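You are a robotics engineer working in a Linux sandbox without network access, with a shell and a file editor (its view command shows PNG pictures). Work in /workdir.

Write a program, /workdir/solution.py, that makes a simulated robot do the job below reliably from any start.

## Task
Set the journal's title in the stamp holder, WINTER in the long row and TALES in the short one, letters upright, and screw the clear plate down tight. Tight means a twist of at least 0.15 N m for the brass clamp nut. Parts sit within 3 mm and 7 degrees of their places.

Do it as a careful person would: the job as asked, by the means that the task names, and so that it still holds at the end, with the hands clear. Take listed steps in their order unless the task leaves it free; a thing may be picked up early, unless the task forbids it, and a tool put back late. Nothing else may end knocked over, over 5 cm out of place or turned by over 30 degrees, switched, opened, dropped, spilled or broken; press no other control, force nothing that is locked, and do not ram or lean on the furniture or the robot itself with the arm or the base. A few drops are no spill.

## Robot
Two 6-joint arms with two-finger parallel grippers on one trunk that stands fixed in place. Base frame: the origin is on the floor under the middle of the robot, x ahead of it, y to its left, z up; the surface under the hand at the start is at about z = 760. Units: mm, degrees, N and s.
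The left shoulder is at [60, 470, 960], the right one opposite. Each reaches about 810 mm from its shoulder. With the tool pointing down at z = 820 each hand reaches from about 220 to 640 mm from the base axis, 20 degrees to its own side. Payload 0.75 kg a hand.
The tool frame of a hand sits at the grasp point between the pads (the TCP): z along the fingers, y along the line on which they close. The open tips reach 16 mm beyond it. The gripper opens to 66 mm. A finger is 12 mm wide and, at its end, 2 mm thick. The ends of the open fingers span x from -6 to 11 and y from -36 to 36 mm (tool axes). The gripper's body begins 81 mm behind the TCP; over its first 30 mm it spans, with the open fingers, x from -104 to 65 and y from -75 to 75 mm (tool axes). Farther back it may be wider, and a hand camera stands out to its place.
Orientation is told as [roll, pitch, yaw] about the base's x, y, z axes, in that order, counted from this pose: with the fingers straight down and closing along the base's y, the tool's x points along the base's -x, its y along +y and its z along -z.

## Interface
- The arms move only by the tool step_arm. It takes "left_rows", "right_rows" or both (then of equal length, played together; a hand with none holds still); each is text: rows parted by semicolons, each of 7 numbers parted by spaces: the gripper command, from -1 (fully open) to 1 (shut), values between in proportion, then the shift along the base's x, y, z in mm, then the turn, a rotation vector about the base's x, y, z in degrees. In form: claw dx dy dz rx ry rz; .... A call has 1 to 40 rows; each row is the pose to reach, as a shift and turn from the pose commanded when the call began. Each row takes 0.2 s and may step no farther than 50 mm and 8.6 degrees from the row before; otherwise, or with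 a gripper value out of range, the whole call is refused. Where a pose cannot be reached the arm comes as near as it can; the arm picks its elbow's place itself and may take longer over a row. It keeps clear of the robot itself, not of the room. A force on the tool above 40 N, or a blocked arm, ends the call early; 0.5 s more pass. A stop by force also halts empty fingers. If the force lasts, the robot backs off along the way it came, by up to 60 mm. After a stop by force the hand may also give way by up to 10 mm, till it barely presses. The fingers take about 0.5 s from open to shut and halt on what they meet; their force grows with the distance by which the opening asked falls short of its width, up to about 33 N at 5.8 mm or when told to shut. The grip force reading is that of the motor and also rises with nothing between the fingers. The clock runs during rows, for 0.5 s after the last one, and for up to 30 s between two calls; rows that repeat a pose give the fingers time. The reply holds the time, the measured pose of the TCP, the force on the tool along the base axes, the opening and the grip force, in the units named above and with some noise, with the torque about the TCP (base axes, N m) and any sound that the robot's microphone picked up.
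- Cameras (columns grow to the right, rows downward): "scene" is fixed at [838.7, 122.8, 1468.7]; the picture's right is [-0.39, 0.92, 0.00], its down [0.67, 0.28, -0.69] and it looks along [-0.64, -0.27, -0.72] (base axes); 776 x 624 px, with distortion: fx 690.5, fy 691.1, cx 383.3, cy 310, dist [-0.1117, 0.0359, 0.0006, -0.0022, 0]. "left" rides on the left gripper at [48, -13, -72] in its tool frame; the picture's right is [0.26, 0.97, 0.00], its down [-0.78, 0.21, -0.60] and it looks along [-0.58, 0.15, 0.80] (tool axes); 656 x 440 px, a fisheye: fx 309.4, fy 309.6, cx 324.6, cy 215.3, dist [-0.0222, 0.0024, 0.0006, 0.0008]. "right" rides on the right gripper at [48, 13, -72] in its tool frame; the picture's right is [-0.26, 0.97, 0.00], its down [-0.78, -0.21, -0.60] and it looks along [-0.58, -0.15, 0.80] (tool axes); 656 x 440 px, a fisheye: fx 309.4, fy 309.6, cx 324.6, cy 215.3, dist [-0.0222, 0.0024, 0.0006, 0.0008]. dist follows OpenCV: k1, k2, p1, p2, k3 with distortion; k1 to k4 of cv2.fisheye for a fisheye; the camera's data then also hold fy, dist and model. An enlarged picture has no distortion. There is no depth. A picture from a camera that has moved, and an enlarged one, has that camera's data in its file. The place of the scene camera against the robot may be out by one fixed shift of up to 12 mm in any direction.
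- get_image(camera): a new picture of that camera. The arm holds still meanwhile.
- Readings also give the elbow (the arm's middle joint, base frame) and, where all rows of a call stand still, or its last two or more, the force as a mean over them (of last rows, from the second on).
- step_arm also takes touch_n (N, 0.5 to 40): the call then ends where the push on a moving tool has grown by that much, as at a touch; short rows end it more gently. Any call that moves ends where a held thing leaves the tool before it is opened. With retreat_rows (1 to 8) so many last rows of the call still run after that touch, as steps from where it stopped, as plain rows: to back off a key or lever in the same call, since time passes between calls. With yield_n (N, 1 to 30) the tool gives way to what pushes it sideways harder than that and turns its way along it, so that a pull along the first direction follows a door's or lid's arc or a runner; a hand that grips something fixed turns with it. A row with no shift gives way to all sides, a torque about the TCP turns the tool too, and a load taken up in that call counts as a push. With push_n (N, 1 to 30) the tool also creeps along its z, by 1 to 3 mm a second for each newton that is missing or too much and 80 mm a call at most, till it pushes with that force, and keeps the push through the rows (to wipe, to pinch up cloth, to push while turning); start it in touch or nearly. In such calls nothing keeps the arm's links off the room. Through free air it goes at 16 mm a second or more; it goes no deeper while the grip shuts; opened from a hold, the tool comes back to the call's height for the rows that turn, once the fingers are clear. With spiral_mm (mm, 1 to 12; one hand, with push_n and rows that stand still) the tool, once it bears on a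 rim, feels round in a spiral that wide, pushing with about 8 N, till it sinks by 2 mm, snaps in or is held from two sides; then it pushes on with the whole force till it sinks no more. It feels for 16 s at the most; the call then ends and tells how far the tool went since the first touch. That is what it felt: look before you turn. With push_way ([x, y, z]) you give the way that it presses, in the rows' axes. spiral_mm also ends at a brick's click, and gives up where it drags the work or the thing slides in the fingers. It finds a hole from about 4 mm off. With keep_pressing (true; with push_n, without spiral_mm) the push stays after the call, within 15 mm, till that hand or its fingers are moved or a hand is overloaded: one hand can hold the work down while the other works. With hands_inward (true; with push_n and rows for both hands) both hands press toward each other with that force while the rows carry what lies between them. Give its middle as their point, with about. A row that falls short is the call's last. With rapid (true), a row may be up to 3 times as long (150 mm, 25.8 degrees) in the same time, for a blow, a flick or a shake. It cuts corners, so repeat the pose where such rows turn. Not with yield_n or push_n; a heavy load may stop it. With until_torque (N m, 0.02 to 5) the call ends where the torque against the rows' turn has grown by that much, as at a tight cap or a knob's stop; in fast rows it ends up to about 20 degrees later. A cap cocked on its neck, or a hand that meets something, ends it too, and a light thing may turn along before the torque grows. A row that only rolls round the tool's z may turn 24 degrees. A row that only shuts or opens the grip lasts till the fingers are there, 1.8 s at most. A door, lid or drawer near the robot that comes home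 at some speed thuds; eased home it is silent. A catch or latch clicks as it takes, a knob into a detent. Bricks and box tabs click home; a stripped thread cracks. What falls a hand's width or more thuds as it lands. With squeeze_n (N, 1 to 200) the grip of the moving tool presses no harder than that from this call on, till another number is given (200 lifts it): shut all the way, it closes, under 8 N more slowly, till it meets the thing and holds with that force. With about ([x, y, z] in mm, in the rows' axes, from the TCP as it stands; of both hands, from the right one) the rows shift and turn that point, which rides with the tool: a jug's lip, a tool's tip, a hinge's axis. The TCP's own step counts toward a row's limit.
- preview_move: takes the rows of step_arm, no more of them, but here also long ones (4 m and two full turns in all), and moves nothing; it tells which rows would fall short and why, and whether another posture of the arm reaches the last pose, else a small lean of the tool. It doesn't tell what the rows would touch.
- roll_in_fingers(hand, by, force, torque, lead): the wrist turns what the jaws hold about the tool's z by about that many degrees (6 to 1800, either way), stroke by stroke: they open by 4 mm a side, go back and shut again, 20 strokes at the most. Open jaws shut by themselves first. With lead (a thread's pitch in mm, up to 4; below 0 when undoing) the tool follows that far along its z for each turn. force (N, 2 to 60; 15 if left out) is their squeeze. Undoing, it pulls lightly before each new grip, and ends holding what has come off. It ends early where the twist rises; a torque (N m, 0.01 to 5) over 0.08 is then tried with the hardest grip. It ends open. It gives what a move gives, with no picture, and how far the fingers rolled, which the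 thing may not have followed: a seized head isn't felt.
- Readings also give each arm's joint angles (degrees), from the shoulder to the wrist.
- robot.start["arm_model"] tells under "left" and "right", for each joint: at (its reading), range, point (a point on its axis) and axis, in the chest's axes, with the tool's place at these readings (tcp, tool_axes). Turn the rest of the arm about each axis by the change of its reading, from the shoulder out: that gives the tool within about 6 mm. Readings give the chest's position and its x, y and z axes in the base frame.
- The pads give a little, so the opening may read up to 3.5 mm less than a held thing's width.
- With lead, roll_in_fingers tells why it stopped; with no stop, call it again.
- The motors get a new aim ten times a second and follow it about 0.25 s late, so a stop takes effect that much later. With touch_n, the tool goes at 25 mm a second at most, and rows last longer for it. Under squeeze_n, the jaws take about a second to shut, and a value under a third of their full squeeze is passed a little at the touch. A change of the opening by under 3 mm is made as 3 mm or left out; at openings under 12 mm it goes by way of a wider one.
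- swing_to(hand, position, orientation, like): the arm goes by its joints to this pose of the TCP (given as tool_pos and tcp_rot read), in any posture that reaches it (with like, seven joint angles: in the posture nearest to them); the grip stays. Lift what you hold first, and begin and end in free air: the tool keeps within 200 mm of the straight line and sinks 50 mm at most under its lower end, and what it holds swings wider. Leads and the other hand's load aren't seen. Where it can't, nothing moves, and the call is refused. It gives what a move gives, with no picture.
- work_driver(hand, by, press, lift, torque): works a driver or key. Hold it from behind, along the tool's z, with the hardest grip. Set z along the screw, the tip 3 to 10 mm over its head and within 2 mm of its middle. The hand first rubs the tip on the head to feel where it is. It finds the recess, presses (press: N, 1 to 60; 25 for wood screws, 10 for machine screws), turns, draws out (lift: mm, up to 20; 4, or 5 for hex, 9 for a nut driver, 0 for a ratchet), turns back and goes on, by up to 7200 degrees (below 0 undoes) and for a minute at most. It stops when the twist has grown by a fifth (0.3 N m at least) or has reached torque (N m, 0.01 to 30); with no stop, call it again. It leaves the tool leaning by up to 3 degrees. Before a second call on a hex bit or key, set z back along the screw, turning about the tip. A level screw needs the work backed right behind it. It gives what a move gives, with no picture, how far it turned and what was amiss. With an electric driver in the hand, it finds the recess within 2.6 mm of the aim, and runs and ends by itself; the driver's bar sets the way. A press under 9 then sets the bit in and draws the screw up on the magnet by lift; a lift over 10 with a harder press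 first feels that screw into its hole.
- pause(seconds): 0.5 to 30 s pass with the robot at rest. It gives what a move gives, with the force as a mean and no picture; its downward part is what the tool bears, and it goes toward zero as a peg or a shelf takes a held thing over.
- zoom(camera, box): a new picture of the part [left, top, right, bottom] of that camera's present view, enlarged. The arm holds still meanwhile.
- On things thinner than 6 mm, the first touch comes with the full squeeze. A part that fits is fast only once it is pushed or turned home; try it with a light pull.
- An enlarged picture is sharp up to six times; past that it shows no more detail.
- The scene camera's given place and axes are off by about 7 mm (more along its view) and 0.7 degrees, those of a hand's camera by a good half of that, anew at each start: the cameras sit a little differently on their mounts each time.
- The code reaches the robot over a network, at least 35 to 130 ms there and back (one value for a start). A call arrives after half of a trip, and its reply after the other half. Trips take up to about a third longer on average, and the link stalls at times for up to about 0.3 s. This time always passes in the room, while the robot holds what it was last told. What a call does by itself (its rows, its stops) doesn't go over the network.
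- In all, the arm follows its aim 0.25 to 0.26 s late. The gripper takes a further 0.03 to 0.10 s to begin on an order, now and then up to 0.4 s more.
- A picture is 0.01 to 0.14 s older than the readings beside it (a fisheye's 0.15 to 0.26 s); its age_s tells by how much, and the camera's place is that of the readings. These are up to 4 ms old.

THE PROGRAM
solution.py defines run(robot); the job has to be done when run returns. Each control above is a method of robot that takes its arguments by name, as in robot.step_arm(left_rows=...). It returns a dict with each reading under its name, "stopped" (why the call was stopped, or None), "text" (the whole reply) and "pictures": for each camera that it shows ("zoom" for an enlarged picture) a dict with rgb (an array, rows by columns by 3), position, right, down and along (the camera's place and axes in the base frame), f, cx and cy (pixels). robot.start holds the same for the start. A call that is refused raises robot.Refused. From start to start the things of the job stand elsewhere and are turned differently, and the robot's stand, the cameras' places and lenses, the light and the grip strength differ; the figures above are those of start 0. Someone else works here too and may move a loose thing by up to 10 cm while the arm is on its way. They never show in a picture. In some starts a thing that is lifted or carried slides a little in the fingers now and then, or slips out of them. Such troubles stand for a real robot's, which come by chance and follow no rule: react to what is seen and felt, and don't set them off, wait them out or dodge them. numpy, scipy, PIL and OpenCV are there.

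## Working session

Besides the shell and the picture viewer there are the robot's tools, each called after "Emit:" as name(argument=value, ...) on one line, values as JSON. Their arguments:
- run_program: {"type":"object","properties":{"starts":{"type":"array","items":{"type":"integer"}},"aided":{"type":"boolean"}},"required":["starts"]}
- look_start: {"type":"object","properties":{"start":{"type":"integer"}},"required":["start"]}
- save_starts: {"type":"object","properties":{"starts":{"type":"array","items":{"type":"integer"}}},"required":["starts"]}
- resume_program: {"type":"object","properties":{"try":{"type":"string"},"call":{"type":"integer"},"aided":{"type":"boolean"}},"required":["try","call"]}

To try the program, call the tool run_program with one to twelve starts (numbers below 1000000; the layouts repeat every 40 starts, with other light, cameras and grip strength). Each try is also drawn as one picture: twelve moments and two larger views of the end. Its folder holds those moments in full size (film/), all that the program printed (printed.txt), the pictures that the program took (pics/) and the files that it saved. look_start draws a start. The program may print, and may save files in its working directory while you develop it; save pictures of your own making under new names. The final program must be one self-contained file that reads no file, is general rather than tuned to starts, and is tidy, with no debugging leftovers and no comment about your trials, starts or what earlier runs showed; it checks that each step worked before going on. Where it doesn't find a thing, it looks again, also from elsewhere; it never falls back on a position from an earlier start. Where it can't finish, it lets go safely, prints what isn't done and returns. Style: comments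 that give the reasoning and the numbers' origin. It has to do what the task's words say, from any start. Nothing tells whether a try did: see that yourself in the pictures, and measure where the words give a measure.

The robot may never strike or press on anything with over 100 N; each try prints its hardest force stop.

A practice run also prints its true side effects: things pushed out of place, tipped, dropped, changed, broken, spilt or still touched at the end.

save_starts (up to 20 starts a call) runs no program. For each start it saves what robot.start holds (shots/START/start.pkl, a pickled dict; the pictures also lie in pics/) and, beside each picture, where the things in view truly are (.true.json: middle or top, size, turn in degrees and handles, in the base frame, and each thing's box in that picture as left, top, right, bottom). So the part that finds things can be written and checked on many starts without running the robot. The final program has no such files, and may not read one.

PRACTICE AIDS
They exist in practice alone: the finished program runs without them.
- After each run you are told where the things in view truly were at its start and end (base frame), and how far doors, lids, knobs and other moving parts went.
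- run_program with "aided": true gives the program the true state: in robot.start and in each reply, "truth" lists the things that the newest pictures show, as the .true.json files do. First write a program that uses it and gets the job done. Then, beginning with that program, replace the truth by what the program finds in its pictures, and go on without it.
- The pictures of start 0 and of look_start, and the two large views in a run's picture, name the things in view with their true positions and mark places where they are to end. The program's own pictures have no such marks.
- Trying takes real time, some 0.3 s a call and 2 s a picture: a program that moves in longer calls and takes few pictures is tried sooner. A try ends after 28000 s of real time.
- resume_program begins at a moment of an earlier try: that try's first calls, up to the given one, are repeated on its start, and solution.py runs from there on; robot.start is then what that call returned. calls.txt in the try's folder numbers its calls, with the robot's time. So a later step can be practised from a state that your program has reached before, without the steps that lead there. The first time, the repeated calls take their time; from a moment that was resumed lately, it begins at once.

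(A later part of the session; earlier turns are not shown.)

Emit:
run_program(starts=[520,523,526,529,532,535,538,539,542,545,551,554])

```text
start 520: the program ran to its end; ended at 2238 s after 1180 calls; force stops 0; side effects: none; picture: runs/048_start520/film.png
truly, at the start (base frame, mm): letter a stamp middle [446.0, 147.0, 781.0], turned -137.0 degrees; letter e stamp middle [487.0, 73.0, 781.0], turned 144.0 degrees; letter e stamp middle [416.0, 51.0, 787.0], turned -90.0 degrees; letter i stamp middle [370.0, 153.0, 787.0], turned -90.0 degrees; letter l stamp middle [448.0, 89.0, 767.0], turned 92.0 degrees; letter n stamp middle [370.0, 119.0, 787.0], turned -85.0 degrees; letter r stamp middle [324.0, 153.0, 787.0], turned -90.0 degrees; letter s stamp middle [324.0, 119.0, 787.0], turned -90.0 degrees; letter t stamp middle [324.0, 85.0, 787.0], turned -90.0 degrees; letter t stamp middle [324.0, 51.0, 787.0], turned -90.0 degrees; letter w stamp middle [324.0, 17.0, 787.0], turned -90.0 degrees; clear clamp plate middle [406.0, -358.0, 779.0], turned -86.0 degrees; brass clamp nut middle [325.0, -346.0, 775.0], turned -117.0 degrees; brass clamp nut middle [338.0, -418.0, 775.0], turned -139.0 degrees; letter d stamp middle [416.0, 119.0, 787.0], turned -90.0 degrees; stamp holder middle [440.0, -140.0, 793.0], turned -90.0 degrees
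truly, at the end (base frame, mm): letter a stamp middle [422.0, -123.0, 789.0], turned -92.0 degrees; letter e stamp middle [421.0, -157.0, 789.0], turned -92.0 degrees; letter e stamp middle [457.0, -168.0, 789.0], turned -92.0 degrees; letter i stamp middle [459.0, -116.0, 789.0], turned -92.0 degrees; letter l stamp middle [422.0, -140.0, 789.0], turned -92.0 degrees; letter n stamp middle [458.0, -133.0, 789.0], turned -92.0 degrees; letter r stamp middle [457.0, -184.0, 789.0], turned -92.0 degrees; letter s stamp middle [421.0, -174.0, 789.0], turned -91.0 degrees; letter t stamp middle [457.0, -150.0, 789.0], turned -92.0 degrees; letter t stamp middle [423.0, -106.0, 789.0], turned -92.0 degrees; letter w stamp middle [459.0, -99.0, 789.0], turned -92.0 degrees; clear clamp plate middle [439.0, -140.0, 813.0], turned 88.0 degrees; brass clamp nut middle [437.0, -217.0, 823.0], turned -171.0 degrees; brass clamp nut middle [443.0, -65.0, 822.0], turned 59.0 degrees; small parts board middle [378.0, -360.0, 768.0], turned -86.0 degrees; letter d stamp middle [416.0, 119.0, 787.0], turned -90.0 degrees
truly, parts that move: journal cover turns from 0 (shut) to 192 (open) degrees: -0 at the start, -0 to -0 on the way, -0 at the end; front leaf of the bethlehem card turns from 0 (shut) to 180 (open) degrees: -0 at the start, -0 to -0 on the way, -0 at the end; flap of the cream envelope turns from 0 (shut) to 180 (open) degrees: 0.3 at the start, 0.3 to 0.3 on the way, 0.3 at the end; front leaf of the blue best-wishes card turns from 0 (shut) to 180 (open) degrees: -0 at the start, -0 to -0 on the way, -0 at the end; front leaf of the birthday card turns from 0 (shut) to 180 (open) degrees: -0 at the start, -0 to -0 on the way, -0 at the end
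The title is set, and clamped with 0.30 and 0.28 N m.

start 523: the program ran to its end; ended at 2560 s after 1372 calls; force stops 0; side effects: none; picture: runs/048_start523/film.png
truly, at the start (base frame, mm): letter a stamp middle [416.0, 53.0, 787.0], turned -90.0 degrees; letter e stamp middle [416.0, -15.0, 787.0], turned -90.0 degrees; letter e stamp middle [467.0, 56.0, 767.0], turned -72.0 degrees; letter i stamp middle [370.0, 53.0, 787.0], turned -90.0 degrees; letter l stamp middle [457.0, -39.0, 781.0], turned 142.0 degrees; letter n stamp middle [498.0, -48.0, 781.0], turned 28.0 degrees; letter r stamp middle [324.0, 53.0, 787.0], turned -90.0 degrees; letter s stamp middle [324.0, 19.0, 787.0], turned -90.0 degrees; letter t stamp middle [446.0, 3.0, 781.0], turned 20.0 degrees; letter t stamp middle [324.0, -49.0, 787.0], turned -90.0 degrees; letter w stamp middle [264.0, -38.0, 767.0], turned -144.0 degrees; clear clamp plate middle [380.0, -477.0, 779.0], turned -93.0 degrees; brass clamp nut middle [315.0, -439.0, 775.0], turned -93.0 degrees; brass clamp nut middle [475.0, -519.0, 767.0], turned 1.0 degrees; letter o stamp middle [370.0, -49.0, 787.0], turned -90.0 degrees; letter d stamp middle [416.0, 19.0, 787.0], turned -90.0 degrees
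truly, at the end (base frame, mm): letter a stamp middle [424.0, -223.0, 789.0], turned -90.0 degrees; letter e stamp middle [460.0, -266.0, 789.0], turned -90.0 degrees; letter e stamp middle [424.0, -257.0, 789.0], turned -90.0 degrees; letter i stamp middle [460.0, -215.0, 789.0], turned 90.0 degrees; letter l stamp middle [424.0, -241.0, 789.0], turned -90.0 degrees; letter n stamp middle [460.0, -232.0, 789.0], turned -90.0 degrees; letter r stamp middle [460.0, -283.0, 789.0], turned -90.0 degrees; letter s stamp middle [424.0, -274.0, 789.0], turned -90.0 degrees; letter t stamp middle [424.0, -206.0, 789.0], turned -90.0 degrees; letter t stamp middle [460.0, -249.0, 789.0], turned -90.0 degrees; letter w stamp middle [460.0, -197.0, 789.0], turned -90.0 degrees; clear clamp plate middle [442.0, -241.0, 813.0], turned 91.0 degrees; brass clamp nut middle [442.0, -316.0, 822.0], turned 20.0 degrees; brass clamp nut middle [442.0, -164.0, 823.0], turned 62.0 degrees; small parts board middle [352.0, -475.0, 768.0], turned -93.0 degrees; stamp holder middle [442.0, -240.0, 793.0], turned -90.0 degrees
truly, parts that move: journal cover turns from 0 (shut) to 192 (open) degrees: -0 at the start, -0 to -0 on the way, -0 at the end; front leaf of the bethlehem card turns from 0 (shut) to 180 (open) degrees: -0 at the start, -0 to -0 on the way, -0 at the end
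Trouble: a nut is not where it should be.
The title is set, and clamped with 0.26 and 0.25 N m.

start 526: the program ran to its end; ended at 2303 s after 1232 calls; force stops 0; side effects: none; picture: runs/048_start526/film.png
truly, at the start (base frame, mm): letter a stamp middle [416.0, 153.0, 787.0], turned -90.0 degrees; letter e stamp middle [416.0, 85.0, 787.0], turned -90.0 degrees; letter e stamp middle [416.0, 51.0, 787.0], turned -90.0 degrees; letter i stamp middle [460.0, 72.0, 781.0], turned -97.0 degrees; letter l stamp middle [370.0, 119.0, 787.0], turned -90.0 degrees; letter n stamp middle [370.0, 85.0, 787.0], turned -90.0 degrees; letter r stamp middle [324.0, 153.0, 787.0], turned -90.0 degrees; letter s stamp middle [324.0, 119.0, 787.0], turned -90.0 degrees; letter t stamp middle [324.0, 85.0, 787.0], turned -90.0 degrees; letter t stamp middle [493.0, 54.0, 781.0], turned 75.0 degrees; letter w stamp middle [294.0, 175.0, 781.0], turned -98.0 degrees; clear clamp plate middle [387.0, -381.0, 779.0], turned -95.0 degrees; brass clamp nut middle [325.0, -340.0, 775.0], turned -95.0 degrees; brass clamp nut middle [319.0, -410.0, 775.0], turned -95.0 degrees; letter d stamp middle [416.0, 119.0, 787.0], turned -90.0 degrees; letter stand middle [370.0, 85.0, 768.0], turned -90.0 degrees
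truly, at the end (base frame, mm): letter a stamp middle [427.0, -122.0, 789.0], turned -93.0 degrees; letter e stamp middle [425.0, -156.0, 789.0], turned -93.0 degrees; letter e stamp middle [461.0, -166.0, 789.0], turned -93.0 degrees; letter i stamp middle [463.0, -115.0, 789.0], turned -93.0 degrees; letter l stamp middle [426.0, -139.0, 789.0], turned -93.0 degrees; letter n stamp middle [462.0, -133.0, 789.0], turned -93.0 degrees; letter r stamp middle [460.0, -184.0, 789.0], turned -93.0 degrees; letter s stamp middle [425.0, -173.0, 789.0], turned -93.0 degrees; letter t stamp middle [461.0, -150.0, 789.0], turned -93.0 degrees; letter t stamp middle [427.0, -105.0, 789.0], turned -93.0 degrees; letter w stamp middle [464.0, -98.0, 789.0], turned -93.0 degrees; clear clamp plate middle [443.0, -139.0, 813.0], turned 87.0 degrees; brass clamp nut middle [441.0, -216.0, 823.0], turned -141.0 degrees; brass clamp nut middle [448.0, -64.0, 822.0], turned 89.0 degrees; small parts board middle [360.0, -378.0, 768.0], turned -95.0 degrees; pink journaling card middle [512.0, 495.0, 760.0], turned -93.0 degrees
truly, parts that move: journal cover turns from 0 (shut) to 192 (open) degrees: -0 at the start, -0 to -0 on the way, -0 at the end; third journal page turns from 0 (shut) to 178 (open) degrees: -0 at the start, -0 to -0 on the way, -0 at the end; front leaf of the bethlehem card turns from 0 (shut) to 180 (open) degrees: -0 at the start, -0 to -0 on the way, -0 at the end; front leaf of the blue best-wishes card turns from 0 (shut) to 180 (open) degrees: -0 at the start, -0 to -0 on the way, -0 at the end
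The title is set, and clamped with 0.28 and 0.31 N m.

start 529: the program ran to its end; ended at 2212 s after 1173 calls; force stops 0; side effects: none; picture: runs/048_start529/film.png
truly, at the start (base frame, mm): letter a stamp middle [495.0, -19.0, 781.0], turned -141.0 degrees; letter e stamp middle [416.0, -15.0, 787.0], turned -90.0 degrees; letter e stamp middle [416.0, -49.0, 787.0], turned -90.0 degrees; letter i stamp middle [370.0, 53.0, 787.0], turned -90.0 degrees; letter l stamp middle [449.0, -34.0, 781.0], turned -98.0 degrees; letter n stamp middle [370.0, -15.0, 787.0], turned -90.0 degrees; letter r stamp middle [324.0, 53.0, 787.0], turned -90.0 degrees; letter s stamp middle [324.0, 19.0, 787.0], turned -90.0 degrees; letter t stamp middle [324.0, -15.0, 787.0], turned -90.0 degrees; letter t stamp middle [324.0, -49.0, 787.0], turned -90.0 degrees; letter w stamp middle [324.0, -83.0, 787.0], turned -90.0 degrees; clear clamp plate middle [354.0, -464.0, 779.0], turned -99.0 degrees; brass clamp nut middle [458.0, -437.0, 767.0], turned 156.0 degrees; brass clamp nut middle [450.0, -539.0, 767.0], turned 36.0 degrees; stamp holder middle [440.0, -240.0, 793.0], turned -90.0 degrees; letter o stamp middle [370.0, -49.0, 787.0], turned -90.0 degrees
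truly, at the end (base frame, mm): letter a stamp middle [418.0, -223.0, 789.0], turned -90.0 degrees; letter e stamp middle [454.0, -265.0, 789.0], turned -89.0 degrees; letter e stamp middle [418.0, -257.0, 789.0], turned -89.0 degrees; letter i stamp middle [454.0, -214.0, 789.0], turned -89.0 degrees; letter l stamp middle [418.0, -240.0, 789.0], turned -90.0 degrees; letter n stamp middle [454.0, -231.0, 789.0], turned -89.0 degrees; letter r stamp middle [454.0, -282.0, 789.0], turned -89.0 degrees; letter s stamp middle [418.0, -274.0, 789.0], turned -89.0 degrees; letter t stamp middle [418.0, -205.0, 789.0], turned -90.0 degrees; letter t stamp middle [454.0, -248.0, 789.0], turned -89.0 degrees; letter w stamp middle [454.0, -197.0, 789.0], turned -89.0 degrees; clear clamp plate middle [435.0, -240.0, 813.0], turned 91.0 degrees; brass clamp nut middle [436.0, -163.0, 822.0], turned 7.0 degrees; brass clamp nut middle [437.0, -315.0, 823.0], turned -2.0 degrees; small parts board middle [327.0, -460.0, 768.0], turned -99.0 degrees; stamp holder middle [436.0, -239.0, 793.0], turned -89.0 degrees
truly, parts that move: journal cover turns from 0 (shut) to 192 (open) degrees: -0 at the start, -0 to -0 on the way, -0 at the end; front leaf of the bethlehem card turns from 0 (shut) to 180 (open) degrees: -0 at the start, -0 to -0 on the way, -0 at the end; front leaf of the gold-bordered star card turns from 0 (shut) to 180 (open) degrees: -0 at the start, -0 to -0 on the way, -0 at the end; flap of the cream envelope turns from 0 (shut) to 180 (open) degrees: 0.3 at the start, 0.3 to 0.3 on the way, 0.3 at the end; front leaf of the blue best-wishes card turns from 0 (shut) to 180 (open) degrees: -0 at the start, -0 to -0 on the way, -0 at the end; front leaf of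 the birthday card turns from 0 (shut) to 180 (open) degrees: -0 at the start, -0 to -0 on the way, -0 at the end
Trouble: a stamp does not go into its pocket.
The title is set, and clamped with 0.21 and 0.27 N m.

start 532: the program ran to its end; ended at 2300 s after 1220 calls; force stops 0; side effects: none; picture: runs/048_start532/film.png
truly, at the start (base frame, mm): letter a stamp middle [416.0, 153.0, 787.0], turned -90.0 degrees; letter e stamp middle [491.0, 55.0, 781.0], turned -78.0 degrees; letter e stamp middle [416.0, 51.0, 787.0], turned -90.0 degrees; letter i stamp middle [370.0, 153.0, 787.0], turned -90.0 degrees; letter l stamp middle [370.0, 119.0, 787.0], turned -90.0 degrees; letter n stamp middle [370.0, 85.0, 787.0], turned -90.0 degrees; letter r stamp middle [324.0, 153.0, 787.0], turned -90.0 degrees; letter s stamp middle [324.0, 119.0, 787.0], turned -90.0 degrees; letter t stamp middle [445.0, 82.0, 781.0], turned -9.0 degrees; letter t stamp middle [324.0, 51.0, 787.0], turned -90.0 degrees; letter w stamp middle [353.0, -11.0, 781.0], turned 7.0 degrees; clear clamp plate middle [388.0, -375.0, 779.0], turned -90.0 degrees; brass clamp nut middle [444.0, -427.0, 767.0], turned 61.0 degrees; brass clamp nut middle [322.0, -410.0, 775.0], turned -90.0 degrees; letter d stamp middle [416.0, 119.0, 787.0], turned -90.0 degrees; letter o stamp middle [370.0, 51.0, 787.0], turned -90.0 degrees
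truly, at the end (base frame, mm): letter a stamp middle [422.0, -124.0, 789.0], turned -93.0 degrees; letter e stamp middle [420.0, -158.0, 789.0], turned -93.0 degrees; letter e stamp middle [456.0, -168.0, 789.0], turned -93.0 degrees; letter i stamp middle [458.0, -117.0, 789.0], turned -93.0 degrees; letter l stamp middle [421.0, -141.0, 789.0], turned -93.0 degrees; letter n stamp middle [457.0, -134.0, 789.0], turned -93.0 degrees; letter r stamp middle [455.0, -185.0, 789.0], turned -93.0 degrees; letter s stamp middle [419.0, -174.0, 789.0], turned -93.0 degrees; letter t stamp middle [423.0, -106.0, 789.0], turned -93.0 degrees; letter t stamp middle [457.0, -151.0, 789.0], turned -93.0 degrees; letter w stamp middle [459.0, -99.0, 789.0], turned -93.0 degrees; clear clamp plate middle [438.0, -141.0, 813.0], turned 87.0 degrees; brass clamp nut middle [443.0, -65.0, 822.0], turned -131.0 degrees; brass clamp nut middle [436.0, -217.0, 823.0], turned -102.0 degrees; small parts board middle [360.0, -375.0, 768.0], turned -90.0 degrees; pink journaling card middle [512.0, 495.0, 760.0], turned -93.0 degrees
truly, parts that move: journal cover turns from 0 (shut) to 192 (open) degrees: -0 at the start, -0 to -0 on the way, -0 at the end; third journal page turns from 0 (shut) to 178 (open) degrees: -0 at the start, -0 to -0 on the way, -0 at the end; front leaf of the bethlehem card turns from 0 (shut) to 180 (open) degrees: -0 at the start, -0 to -0 on the way, -0 at the end; front leaf of the blue best-wishes card turns from 0 (shut) to 180 (open) degrees: -0 at the start, -0 to -0 on the way, -0 at the end; front leaf of the birthday card turns from 0 (shut) to 180 (open) degrees: -0 at the start, -0 to -0 on the way, -0 at the end
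The title is set, and clamped with 0.27 and 0.28 N m.

start 535: the program ran to its end; ended at 2059 s after 1116 calls; force stops 0; side effects: none; picture: runs/048_start535/film.png
truly, at the start (base frame, mm): letter a stamp middle [411.0, 153.0, 787.0], turned -92.0 degrees; letter e stamp middle [409.0, 85.0, 787.0], turned -92.0 degrees; letter e stamp middle [485.0, 71.0, 781.0], turned 25.0 degrees; letter i stamp middle [365.0, 154.0, 787.0], turned -92.0 degrees; letter l stamp middle [364.0, 120.0, 787.0], turned -92.0 degrees; letter n stamp middle [363.0, 86.0, 787.0], turned -92.0 degrees; letter r stamp middle [319.0, 155.0, 787.0], turned -92.0 degrees; letter s stamp middle [318.0, 121.0, 787.0], turned -92.0 degrees; letter t stamp middle [317.0, 87.0, 787.0], turned -92.0 degrees; letter t stamp middle [316.0, 53.0, 787.0], turned -92.0 degrees; letter w stamp middle [315.0, 19.0, 787.0], turned -92.0 degrees; clear clamp plate middle [387.0, -381.0, 779.0], turned -94.0 degrees; brass clamp nut middle [323.0, -342.0, 775.0], turned -94.0 degrees; brass clamp nut middle [467.0, -411.0, 767.0], turned 13.0 degrees; letter d stamp middle [410.0, 119.0, 787.0], turned -92.0 degrees; letter o stamp middle [362.0, 52.0, 787.0], turned -92.0 degrees
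truly, at the end (base frame, mm): letter a stamp middle [420.0, -121.0, 789.0], turned -92.0 degrees; letter e stamp middle [419.0, -155.0, 789.0], turned -92.0 degrees; letter e stamp middle [455.0, -165.0, 789.0], turned -92.0 degrees; letter i stamp middle [456.0, -113.0, 789.0], turned -92.0 degrees; letter l stamp middle [420.0, -138.0, 789.0], turned -92.0 degrees; letter n stamp middle [456.0, -131.0, 789.0], turned -92.0 degrees; letter r stamp middle [455.0, -182.0, 789.0], turned -92.0 degrees; letter s stamp middle [419.0, -172.0, 789.0], turned -92.0 degrees; letter t stamp middle [421.0, -103.0, 789.0], turned -92.0 degrees; letter t stamp middle [456.0, -148.0, 789.0], turned -92.0 degrees; letter w stamp middle [457.0, -96.0, 789.0], turned -92.0 degrees; clear clamp plate middle [437.0, -138.0, 813.0], turned 88.0 degrees; brass clamp nut middle [435.0, -214.0, 824.0], turned -127.0 degrees; brass clamp nut middle [440.0, -62.0, 822.0], turned 151.0 degrees; small parts board middle [359.0, -379.0, 768.0], turned -94.0 degrees; letter d stamp middle [410.0, 119.0, 787.0], turned -92.0 degrees
truly, parts that move: journal cover turns from 0 (shut) to 192 (open) degrees: -0 at the start, -0 to -0 on the way, -0 at the end; third journal page turns from 0 (shut) to 178 (open) degrees: -0 at the start, -0 to -0 on the way, -0 at the end; front leaf of the bethlehem card turns from 0 (shut) to 180 (open) degrees: -0 at the start, -0 to -0 on the way, -0 at the end; front leaf of the blue best-wishes card turns from 0 (shut) to 180 (open) degrees: -0 at the start, -0 to -0 on the way, -0 at the end; front leaf of the birthday card turns from 0 (shut) to 180 (open) degrees: -0 at the start, -0 to -0 on the way, -0 at the end
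The title is set, and clamped with 0.27 and 0.30 N m.

start 538: the program ran to its end; ended at 1720 s after 917 calls; force stops 0; side effects: none; picture: runs/048_start538/film.png
truly, at the start (base frame, mm): letter a stamp middle [476.0, -15.0, 781.0], turned -108.0 degrees; letter e stamp middle [416.0, -15.0, 787.0], turned -90.0 degrees; letter e stamp middle [416.0, -49.0, 787.0], turned -90.0 degrees; letter i stamp middle [449.0, 67.0, 781.0], turned -31.0 degrees; letter l stamp middle [444.0, -43.0, 781.0], turned -177.0 degrees; letter n stamp middle [370.0, 53.0, 787.0], turned 93.0 degrees; letter r stamp middle [324.0, 53.0, 787.0], turned -90.0 degrees; letter s stamp middle [324.0, 19.0, 787.0], turned -90.0 degrees; letter t stamp middle [324.0, -15.0, 787.0], turned -90.0 degrees; letter t stamp middle [324.0, -49.0, 787.0], turned -90.0 degrees; letter w stamp middle [324.0, -83.0, 787.0], turned -90.0 degrees; clear clamp plate middle [386.0, -470.0, 779.0], turned -94.0 degrees; brass clamp nut middle [314.0, -440.0, 775.0], turned 117.0 degrees; brass clamp nut middle [318.0, -501.0, 775.0], turned -94.0 degrees; letter d stamp middle [416.0, 19.0, 787.0], turned -90.0 degrees; letter o stamp middle [370.0, -49.0, 787.0], turned -90.0 degrees
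truly, at the end (base frame, mm): letter a stamp middle [422.0, -223.0, 789.0], turned -89.0 degrees; letter e stamp middle [423.0, -258.0, 789.0], turned -89.0 degrees; letter e stamp middle [459.0, -266.0, 789.0], turned -89.0 degrees; letter i stamp middle [458.0, -214.0, 789.0], turned -89.0 degrees; letter l stamp middle [423.0, -241.0, 789.0], turned -88.0 degrees; letter n stamp middle [459.0, -231.0, 789.0], turned -89.0 degrees; letter r stamp middle [459.0, -283.0, 789.0], turned -89.0 degrees; letter s stamp middle [423.0, -275.0, 789.0], turned -89.0 degrees; letter t stamp middle [422.0, -207.0, 789.0], turned -89.0 degrees; letter t stamp middle [459.0, -249.0, 789.0], turned -89.0 degrees; letter w stamp middle [458.0, -197.0, 789.0], turned -90.0 degrees; clear clamp plate middle [440.0, -241.0, 813.0], turned 91.0 degrees; brass clamp nut middle [442.0, -316.0, 823.0], turned 57.0 degrees; brass clamp nut middle [439.0, -165.0, 823.0], turned -13.0 degrees; small parts board middle [358.0, -468.0, 768.0], turned -94.0 degrees; stamp holder middle [441.0, -241.0, 793.0], turned -89.0 degrees
truly, parts that move: journal cover turns from 0 (shut) to 192 (open) degrees: -0 at the start, -0 to -0 on the way, -0 at the end; front leaf of the bethlehem card turns from 0 (shut) to 180 (open) degrees: -0 at the start, -0 to -0 on the way, -0 at the end
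The title is set, and clamped with 0.27 and 0.21 N m.

start 539: the program ran to its end; ended at 1874 s after 1000 calls; force stops 0; side effects: none; picture: runs/048_start539/film.png
truly, at the start (base frame, mm): letter a stamp middle [416.0, 53.0, 787.0], turned -90.0 degrees; letter e stamp middle [416.0, -15.0, 787.0], turned -90.0 degrees; letter e stamp middle [416.0, -49.0, 787.0], turned -90.0 degrees; letter i stamp middle [487.0, -49.0, 781.0], turned 166.0 degrees; letter l stamp middle [449.0, 55.0, 781.0], turned 105.0 degrees; letter n stamp middle [370.0, -15.0, 787.0], turned -90.0 degrees; letter r stamp middle [324.0, 53.0, 787.0], turned -90.0 degrees; letter s stamp middle [324.0, 19.0, 787.0], turned -90.0 degrees; letter t stamp middle [324.0, -15.0, 787.0], turned -90.0 degrees; letter t stamp middle [472.0, -18.0, 781.0], turned -86.0 degrees; letter w stamp middle [324.0, -83.0, 787.0], turned -90.0 degrees; clear clamp plate middle [383.0, -477.0, 779.0], turned -88.0 degrees; brass clamp nut middle [316.0, -444.0, 775.0], turned -88.0 degrees; brass clamp nut middle [470.0, -468.0, 767.0], turned -34.0 degrees; letter d stamp middle [416.0, 19.0, 787.0], turned -90.0 degrees; letter o stamp middle [370.0, -49.0, 787.0], turned -90.0 degrees
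truly, at the end (base frame, mm): letter a stamp middle [421.0, -223.0, 789.0], turned -93.0 degrees; letter e stamp middle [421.0, -258.0, 789.0], turned -93.0 degrees; letter e stamp middle [456.0, -267.0, 789.0], turned -93.0 degrees; letter i stamp middle [458.0, -216.0, 789.0], turned -92.0 degrees; letter l stamp middle [421.0, -240.0, 789.0], turned -92.0 degrees; letter n stamp middle [457.0, -233.0, 789.0], turned -92.0 degrees; letter r stamp middle [455.0, -285.0, 789.0], turned -92.0 degrees; letter s stamp middle [420.0, -274.0, 789.0], turned -92.0 degrees; letter t stamp middle [456.0, -250.0, 789.0], turned -92.0 degrees; letter t stamp middle [422.0, -206.0, 789.0], turned -92.0 degrees; letter w stamp middle [459.0, -199.0, 789.0], turned -92.0 degrees; clear clamp plate middle [438.0, -240.0, 813.0], turned 88.0 degrees; brass clamp nut middle [436.0, -317.0, 823.0], turned -61.0 degrees; brass clamp nut middle [442.0, -165.0, 822.0], turned 138.0 degrees; small parts board middle [355.0, -478.0, 768.0], turned -88.0 degrees; stamp holder middle [439.0, -241.0, 793.0], turned -92.0 degrees
truly, parts that move: journal cover turns from 0 (shut) to 192 (open) degrees: -0 at the start, -0 to -0 on the way, -0 at the end; third journal page turns from 0 (shut) to 178 (open) degrees: -0 at the start, -0 to -0 on the way, -0 at the end; front leaf of the bethlehem card turns from 0 (shut) to 180 (open) degrees: -0 at the start, -0 to -0 on the way, -0 at the end
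The title is set, and clamped with 0.27 and 0.27 N m.

start 542: the program ran to its end; ended at 3136 s after 1480 calls; force stops 0; side effects: none; picture: runs/048_start542/film.png
truly, at the start (base frame, mm): letter a stamp middle [466.0, 103.0, 787.0], turned -90.0 degrees; letter e stamp middle [466.0, 35.0, 787.0], turned -90.0 degrees; letter e stamp middle [498.0, 15.0, 781.0], turned -144.0 degrees; letter i stamp middle [420.0, 103.0, 787.0], turned -90.0 degrees; letter l stamp middle [420.0, 69.0, 787.0], turned -90.0 degrees; letter n stamp middle [542.0, 21.0, 781.0], turned -41.0 degrees; letter r stamp middle [374.0, 103.0, 787.0], turned -90.0 degrees; letter s stamp middle [374.0, 69.0, 787.0], turned -90.0 degrees; letter t stamp middle [374.0, 35.0, 787.0], turned -90.0 degrees; letter t stamp middle [374.0, 1.0, 787.0], turned -90.0 degrees; letter w stamp middle [374.0, -33.0, 787.0], turned -90.0 degrees; clear clamp plate middle [420.0, -435.0, 779.0], turned -96.0 degrees; brass clamp nut middle [358.0, -393.0, 775.0], turned -96.0 degrees; brass clamp nut middle [517.0, -458.0, 767.0], turned 141.0 degrees; stamp holder middle [490.0, -190.0, 793.0], turned -90.0 degrees; letter o stamp middle [420.0, 1.0, 787.0], turned -90.0 degrees
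truly, at the end (base frame, mm): letter a stamp middle [473.0, -174.0, 789.0], turned -89.0 degrees; letter e stamp middle [509.0, -217.0, 789.0], turned -89.0 degrees; letter e stamp middle [474.0, -208.0, 789.0], turned -89.0 degrees; letter i stamp middle [509.0, -165.0, 789.0], turned -89.0 degrees; letter l stamp middle [473.0, -191.0, 789.0], turned -89.0 degrees; letter n stamp middle [509.0, -182.0, 789.0], turned -89.0 degrees; letter r stamp middle [510.0, -234.0, 789.0], turned -89.0 degrees; letter s stamp middle [473.0, -226.0, 789.0], turned -89.0 degrees; letter t stamp middle [472.0, -157.0, 789.0], turned -89.0 degrees; letter t stamp middle [509.0, -200.0, 789.0], turned -89.0 degrees; letter w stamp middle [509.0, -148.0, 789.0], turned -89.0 degrees; clear clamp plate middle [491.0, -190.0, 813.0], turned 90.0 degrees; brass clamp nut middle [358.0, -393.0, 775.0], turned -96.0 degrees; brass clamp nut middle [492.0, -267.0, 823.0], turned -59.0 degrees; small parts board middle [392.0, -431.0, 768.0], turned -96.0 degrees; stamp holder middle [491.0, -191.0, 793.0], turned -89.0 degrees
truly, parts that move: journal cover turns from 0 (shut) to 192 (open) degrees: -0 at the start, -0 to -0 on the way, -0 at the end; front leaf of the blue best-wishes card turns from 0 (shut) to 180 (open) degrees: -0 at the start, -0 to -0 on the way, -0 at the end; front leaf of the birthday card turns from 0 (shut) to 180 (open) degrees: -0 at the start, -0 to -0 on the way, -0 at the end
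Trouble: no nut was found, or could be reached.
Trouble: no nut was found, or could be reached.
Trouble: no nut was found, or could be reached.
Trouble: no nut was found, or could be reached.
Not done: screwing the plate down tight.

start 545: the program ran to its end; ended at 1974 s after 1081 calls; force stops 0; side effects: none; picture: runs/048_start545/film.png
truly, at the start (base frame, mm): letter a stamp middle [416.0, 103.0, 787.0], turned -90.0 degrees; letter e stamp middle [416.0, 35.0, 787.0], turned -90.0 degrees; letter e stamp middle [500.0, 30.0, 781.0], turned 83.0 degrees; letter i stamp middle [466.0, 29.0, 767.0], turned 125.0 degrees; letter l stamp middle [370.0, 69.0, 787.0], turned -90.0 degrees; letter n stamp middle [370.0, 35.0, 787.0], turned -90.0 degrees; letter r stamp middle [324.0, 103.0, 787.0], turned -90.0 degrees; letter s stamp middle [324.0, 69.0, 787.0], turned -90.0 degrees; letter t stamp middle [324.0, 35.0, 787.0], turned -90.0 degrees; letter t stamp middle [324.0, 1.0, 787.0], turned -90.0 degrees; letter w stamp middle [324.0, -33.0, 787.0], turned -90.0 degrees; clear clamp plate middle [388.0, -425.0, 779.0], turned -90.0 degrees; brass clamp nut middle [309.0, -456.0, 775.0], turned 24.0 degrees; brass clamp nut middle [468.0, -382.0, 767.0], turned -90.0 degrees; stamp holder middle [440.0, -190.0, 793.0], turned -90.0 degrees; letter o stamp middle [370.0, 1.0, 787.0], turned -90.0 degrees
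truly, at the end (base frame, mm): letter a stamp middle [423.0, -172.0, 789.0], turned -90.0 degrees; letter e stamp middle [459.0, -215.0, 789.0], turned -89.0 degrees; letter e stamp middle [422.0, -206.0, 789.0], turned -90.0 degrees; letter i stamp middle [458.0, -163.0, 789.0], turned -91.0 degrees; letter l stamp middle [423.0, -189.0, 789.0], turned -89.0 degrees; letter n stamp middle [459.0, -180.0, 789.0], turned -89.0 degrees; letter r stamp middle [459.0, -231.0, 789.0], turned -90.0 degrees; letter s stamp middle [422.0, -223.0, 789.0], turned -89.0 degrees; letter t stamp middle [422.0, -155.0, 789.0], turned -90.0 degrees; letter t stamp middle [458.0, -197.0, 789.0], turned -89.0 degrees; letter w stamp middle [458.0, -146.0, 789.0], turned -90.0 degrees; clear clamp plate middle [439.0, -188.0, 813.0], turned 90.0 degrees; brass clamp nut middle [441.0, -265.0, 824.0], turned 17.0 degrees; brass clamp nut middle [440.0, -113.0, 822.0], turned 55.0 degrees; small parts board middle [360.0, -425.0, 768.0], turned -90.0 degrees; stamp holder middle [440.0, -189.0, 793.0], turned -90.0 degrees
truly, parts that move: journal cover turns from 0 (shut) to 192 (open) degrees: -0 at the start, -0 to -0 on the way, -0 at the end; front leaf of the bethlehem card turns from 0 (shut) to 180 (open) degrees: -0 at the start, -0 to -0 on the way, -0 at the end; front leaf of the blue best-wishes card turns from 0 (shut) to 180 (open) degrees: -0 at the start, -0 to -0 on the way, -0 at the end; front leaf of the birthday card turns from 0 (shut) to 180 (open) degrees: -0 at the start, -0 to -0 on the way, -0 at the end
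The title is set, and clamped with 0.26 and 0.41 N m.

start 551: the program ran to its end; ended at 1712 s after 950 calls; force stops 0; side effects: none; picture: runs/048_start551/film.png
truly, at the start (base frame, mm): letter a stamp middle [464.0, 1.0, 781.0], turned -177.0 degrees; letter e stamp middle [410.0, -6.0, 787.0], turned -88.0 degrees; letter e stamp middle [411.0, -40.0, 787.0], turned -88.0 degrees; letter i stamp middle [362.0, 60.0, 787.0], turned -88.0 degrees; letter l stamp middle [363.0, 26.0, 787.0], turned -88.0 degrees; letter n stamp middle [364.0, -8.0, 787.0], turned -88.0 degrees; letter r stamp middle [499.0, -18.0, 781.0], turned 55.0 degrees; letter s stamp middle [317.0, 25.0, 787.0], turned -88.0 degrees; letter t stamp middle [318.0, -9.0, 787.0], turned -88.0 degrees; letter t stamp middle [319.0, -43.0, 787.0], turned -88.0 degrees; letter w stamp middle [321.0, -77.0, 787.0], turned -88.0 degrees; clear clamp plate middle [394.0, -476.0, 779.0], turned -93.0 degrees; brass clamp nut middle [330.0, -438.0, 775.0], turned -93.0 degrees; brass clamp nut middle [315.0, -520.0, 775.0], turned 137.0 degrees; letter d stamp middle [409.0, 28.0, 787.0], turned -88.0 degrees; letter o stamp middle [365.0, -42.0, 787.0], turned -88.0 degrees
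truly, at the end (base frame, mm): letter a stamp middle [421.0, -224.0, 789.0], turned -91.0 degrees; letter e stamp middle [420.0, -258.0, 789.0], turned -91.0 degrees; letter e stamp middle [456.0, -267.0, 789.0], turned -92.0 degrees; letter i stamp middle [457.0, -215.0, 789.0], turned -90.0 degrees; letter l stamp middle [420.0, -241.0, 789.0], turned -91.0 degrees; letter n stamp middle [457.0, -232.0, 789.0], turned -91.0 degrees; letter r stamp middle [456.0, -284.0, 789.0], turned -91.0 degrees; letter s stamp middle [420.0, -275.0, 789.0], turned -90.0 degrees; letter t stamp middle [421.0, -206.0, 789.0], turned -91.0 degrees; letter t stamp middle [457.0, -249.0, 789.0], turned -91.0 degrees; letter w stamp middle [457.0, -198.0, 789.0], turned -91.0 degrees; clear clamp plate middle [439.0, -240.0, 813.0], turned 89.0 degrees; brass clamp nut middle [437.0, -317.0, 822.0], turned 34.0 degrees; brass clamp nut middle [439.0, -165.0, 823.0], turned -158.0 degrees; small parts board middle [366.0, -475.0, 768.0], turned -93.0 degrees; stamp holder middle [438.0, -241.0, 793.0], turned -91.0 degrees
truly, parts that move: journal cover turns from 0 (shut) to 192 (open) degrees: -0 at the start, -0 to -0 on the way, -0 at the end; third journal page turns from 0 (shut) to 178 (open) degrees: -0 at the start, -0 to -0 on the way, -0 at the end; front leaf of the bethlehem card turns from 0 (shut) to 180 (open) degrees: -0 at the start, -0 to -0 on the way, -0 at the end
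The title is set, and clamped with 0.26 and 0.29 N m.

start 554: the program ran to its end; ended at 2171 s after 1185 calls; force stops 0; side effects: none; picture: runs/048_start554/film.png
truly, at the start (base frame, mm): letter a stamp middle [393.0, 161.0, 787.0], turned -89.0 degrees; letter e stamp middle [395.0, 93.0, 787.0], turned -89.0 degrees; letter e stamp middle [395.0, 59.0, 787.0], turned -89.0 degrees; letter i stamp middle [449.0, 101.0, 781.0], turned -14.0 degrees; letter l stamp middle [348.0, 126.0, 787.0], turned -89.0 degrees; letter n stamp middle [349.0, 92.0, 787.0], turned -89.0 degrees; letter r stamp middle [301.0, 159.0, 787.0], turned -89.0 degrees; letter s stamp middle [491.0, 60.0, 781.0], turned -129.0 degrees; letter t stamp middle [303.0, 91.0, 787.0], turned -89.0 degrees; letter t stamp middle [303.0, 57.0, 787.0], turned -89.0 degrees; letter w stamp middle [304.0, 23.0, 787.0], turned -89.0 degrees; clear clamp plate middle [392.0, -379.0, 779.0], turned -91.0 degrees; brass clamp nut middle [337.0, -338.0, 775.0], turned 63.0 degrees; brass clamp nut middle [467.0, -359.0, 767.0], turned -122.0 degrees; letter d stamp middle [394.0, 127.0, 787.0], turned -89.0 degrees; letter o stamp middle [349.0, 58.0, 787.0], turned -89.0 degrees
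truly, at the end (base frame, mm): letter a stamp middle [424.0, -121.0, 789.0], turned -92.0 degrees; letter e stamp middle [423.0, -155.0, 789.0], turned -92.0 degrees; letter e stamp middle [458.0, -165.0, 789.0], turned -92.0 degrees; letter i stamp middle [460.0, -114.0, 789.0], turned -92.0 degrees; letter l stamp middle [423.0, -138.0, 789.0], turned -92.0 degrees; letter n stamp middle [459.0, -131.0, 789.0], turned -92.0 degrees; letter r stamp middle [458.0, -182.0, 789.0], turned -92.0 degrees; letter s stamp middle [422.0, -173.0, 789.0], turned -92.0 degrees; letter t stamp middle [459.0, -148.0, 789.0], turned -92.0 degrees; letter t stamp middle [425.0, -104.0, 789.0], turned -92.0 degrees; letter w stamp middle [461.0, -97.0, 789.0], turned -92.0 degrees; clear clamp plate middle [440.0, -139.0, 813.0], turned 88.0 degrees; brass clamp nut middle [438.0, -215.0, 823.0], turned 30.0 degrees; brass clamp nut middle [444.0, -63.0, 822.0], turned 82.0 degrees; small parts board middle [364.0, -379.0, 768.0], turned -91.0 degrees; letter d stamp middle [394.0, 127.0, 787.0], turned -89.0 degrees
truly, parts that move: journal cover turns from 0 (shut) to 192 (open) degrees: -0 at the start, -0 to -0 on the way, -0 at the end; front leaf of the bethlehem card turns from 0 (shut) to 180 (open) degrees: -0 at the start, -0 to -0 on the way, -0 at the end; flap of the cream envelope turns from 0 (shut) to 180 (open) degrees: 0.3 at the start, 0.3 to 0.3 on the way, 0.3 at the end
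The title is set, and clamped with 0.25 and 0.28 N m.
```

```bash
cd /workdir; cat runs/048_start542/printed.txt; tail -n 120 runs/048_start542/calls.txt | cut -c1-170; ls runs/048_start542 | head; ls runs/048_start542/pics | wc -l
```

```text
Trouble: no nut was found, or could be reached.
Trouble: no nut was found, or could be reached.
Trouble: no nut was found, or could be reached.
Trouble: no nut was found, or could be reached.
Not done: screwing the plate down tight.
1361 2824.2 s pause
1362 2824.3 s zoom
1363 2831.6 s step_arm
1364 2832.7 s pause
1365 2832.8 s zoom
1366 2838.6 s step_arm
1367 2839.6 s pause
1368 2839.7 s zoom
1369 2848.3 s step_arm
1370 2850.7 s step_arm
1371 2851.8 s pause
1372 2851.9 s zoom
1373 2859.0 s step_arm
1374 2860.0 s pause
1375 2860.1 s zoom
1376 2866.0 s step_arm
1377 2867.1 s pause
1378 2867.2 s zoom
1379 2875.9 s step_arm
1380 2878.3 s step_arm
1381 2879.4 s pause
1382 2879.5 s zoom
1383 2886.5 s step_arm
1384 2887.3 s swing_to
1385 2888.3 s pause
1386 2888.4 s zoom
1387 2894.2 s step_arm
1388 2895.3 s pause
1389 2895.4 s zoom
1390 2904.0 s step_arm
1391 2906.4 s step_arm
1392 2907.4 s pause
1393 2907.5 s zoom
1394 2915.0 s step_arm
1395 2916.0 s pause
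1396 2916.1 s zoom
1397 2922.3 s step_arm
1398 2923.4 s pause
1399 2923.5 s zoom
1400 2932.2 s step_arm
1401 2935.0 s step_arm
1402 2936.0 s pause
1403 2936.1 s zoom
1404 2943.3 s step_arm
1405 2944.3 s pause
1406 2944.4 s zoom
1407 2950.2 s step_arm
1408 2951.3 s pause
1409 2951.4 s zoom
1410 2960.0 s step_arm
1411 2962.4 s step_arm
1412 2963.1 s swing_to
1413 2964.2 s pause
1414 2964.3 s zoom
1415 2971.9 s step_arm
1416 2972.9 s pause
1417 2973.0 s zoom
1418 2979.7 s step_arm
1419 2980.8 s pause
1420 2980.9 s zoom
1421 2989.6 s step_arm
1422 2992.8 s step_arm
1423 2993.8 s pause
1424 2993.9 s zoom
1425 3004.3 s step_arm
1426 3008.7 s step_arm
1427 3009.8 s pause
1428 3009.8 s zoom
1429 3012.3 s step_arm
1430 3013.3 s pause
1431 3013.4 s zoom
1432 3022.0 s step_arm
1433 3027.2 s step_arm
1434 3028.3 s pause
1435 3028.3 s zoom
1436 3036.1 s step_arm
1437 3037.2 s pause
1438 3037.2 s zoom
1439 3045.8 s step_arm
1440 3049.0 s step_arm
1441 3049.8 s swing_to
1442 3050.9 s pause
1443 3050.9 s zoom
1444 3059.7 s step_arm
1445 3063.9 s step_arm
1446 3064.9 s pause
1447 3065.0 s zoom
1448 3071.7 s step_arm
1449 3072.8 s pause
1450 3072.8 s zoom
1451 3079.5 s step_arm
1452 3080.5 s pause
1453 3080.6 s zoom
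1454 3089.4 s step_arm
1455 3092.6 s step_arm
1456 3093.6 s pause
1457 3093.7 s zoom
1458 3098.1 s step_arm
1459 3099.2 s pause
1460 3099.3 s zoom
1461 3100.5 s step_arm
1462 3102.5 s step_arm
1463 3103.9 s step_arm
1464 3105.3 s step_arm
1465 3106.7 s step_arm
1466 3108.0 s step_arm
1467 3111.4 s step_arm
1468 3112.6 s pause
1469 3112.6 s zoom
1470 3113.4 s swing_to
1471 3115.5 s step_arm
1472 3116.7 s step_arm
1473 3119.3 s step_arm
1474 3124.3 s step_arm
1475 3125.3 s pause
1476 3125.4 s zoom
1477 3126.8 s step_arm
1478 3129.6 s step_arm
1479 3131.2 s step_arm
1480 3136.0 s step_arm
calls.txt
film
film.png
pics
printed.txt
solution.py
550
```

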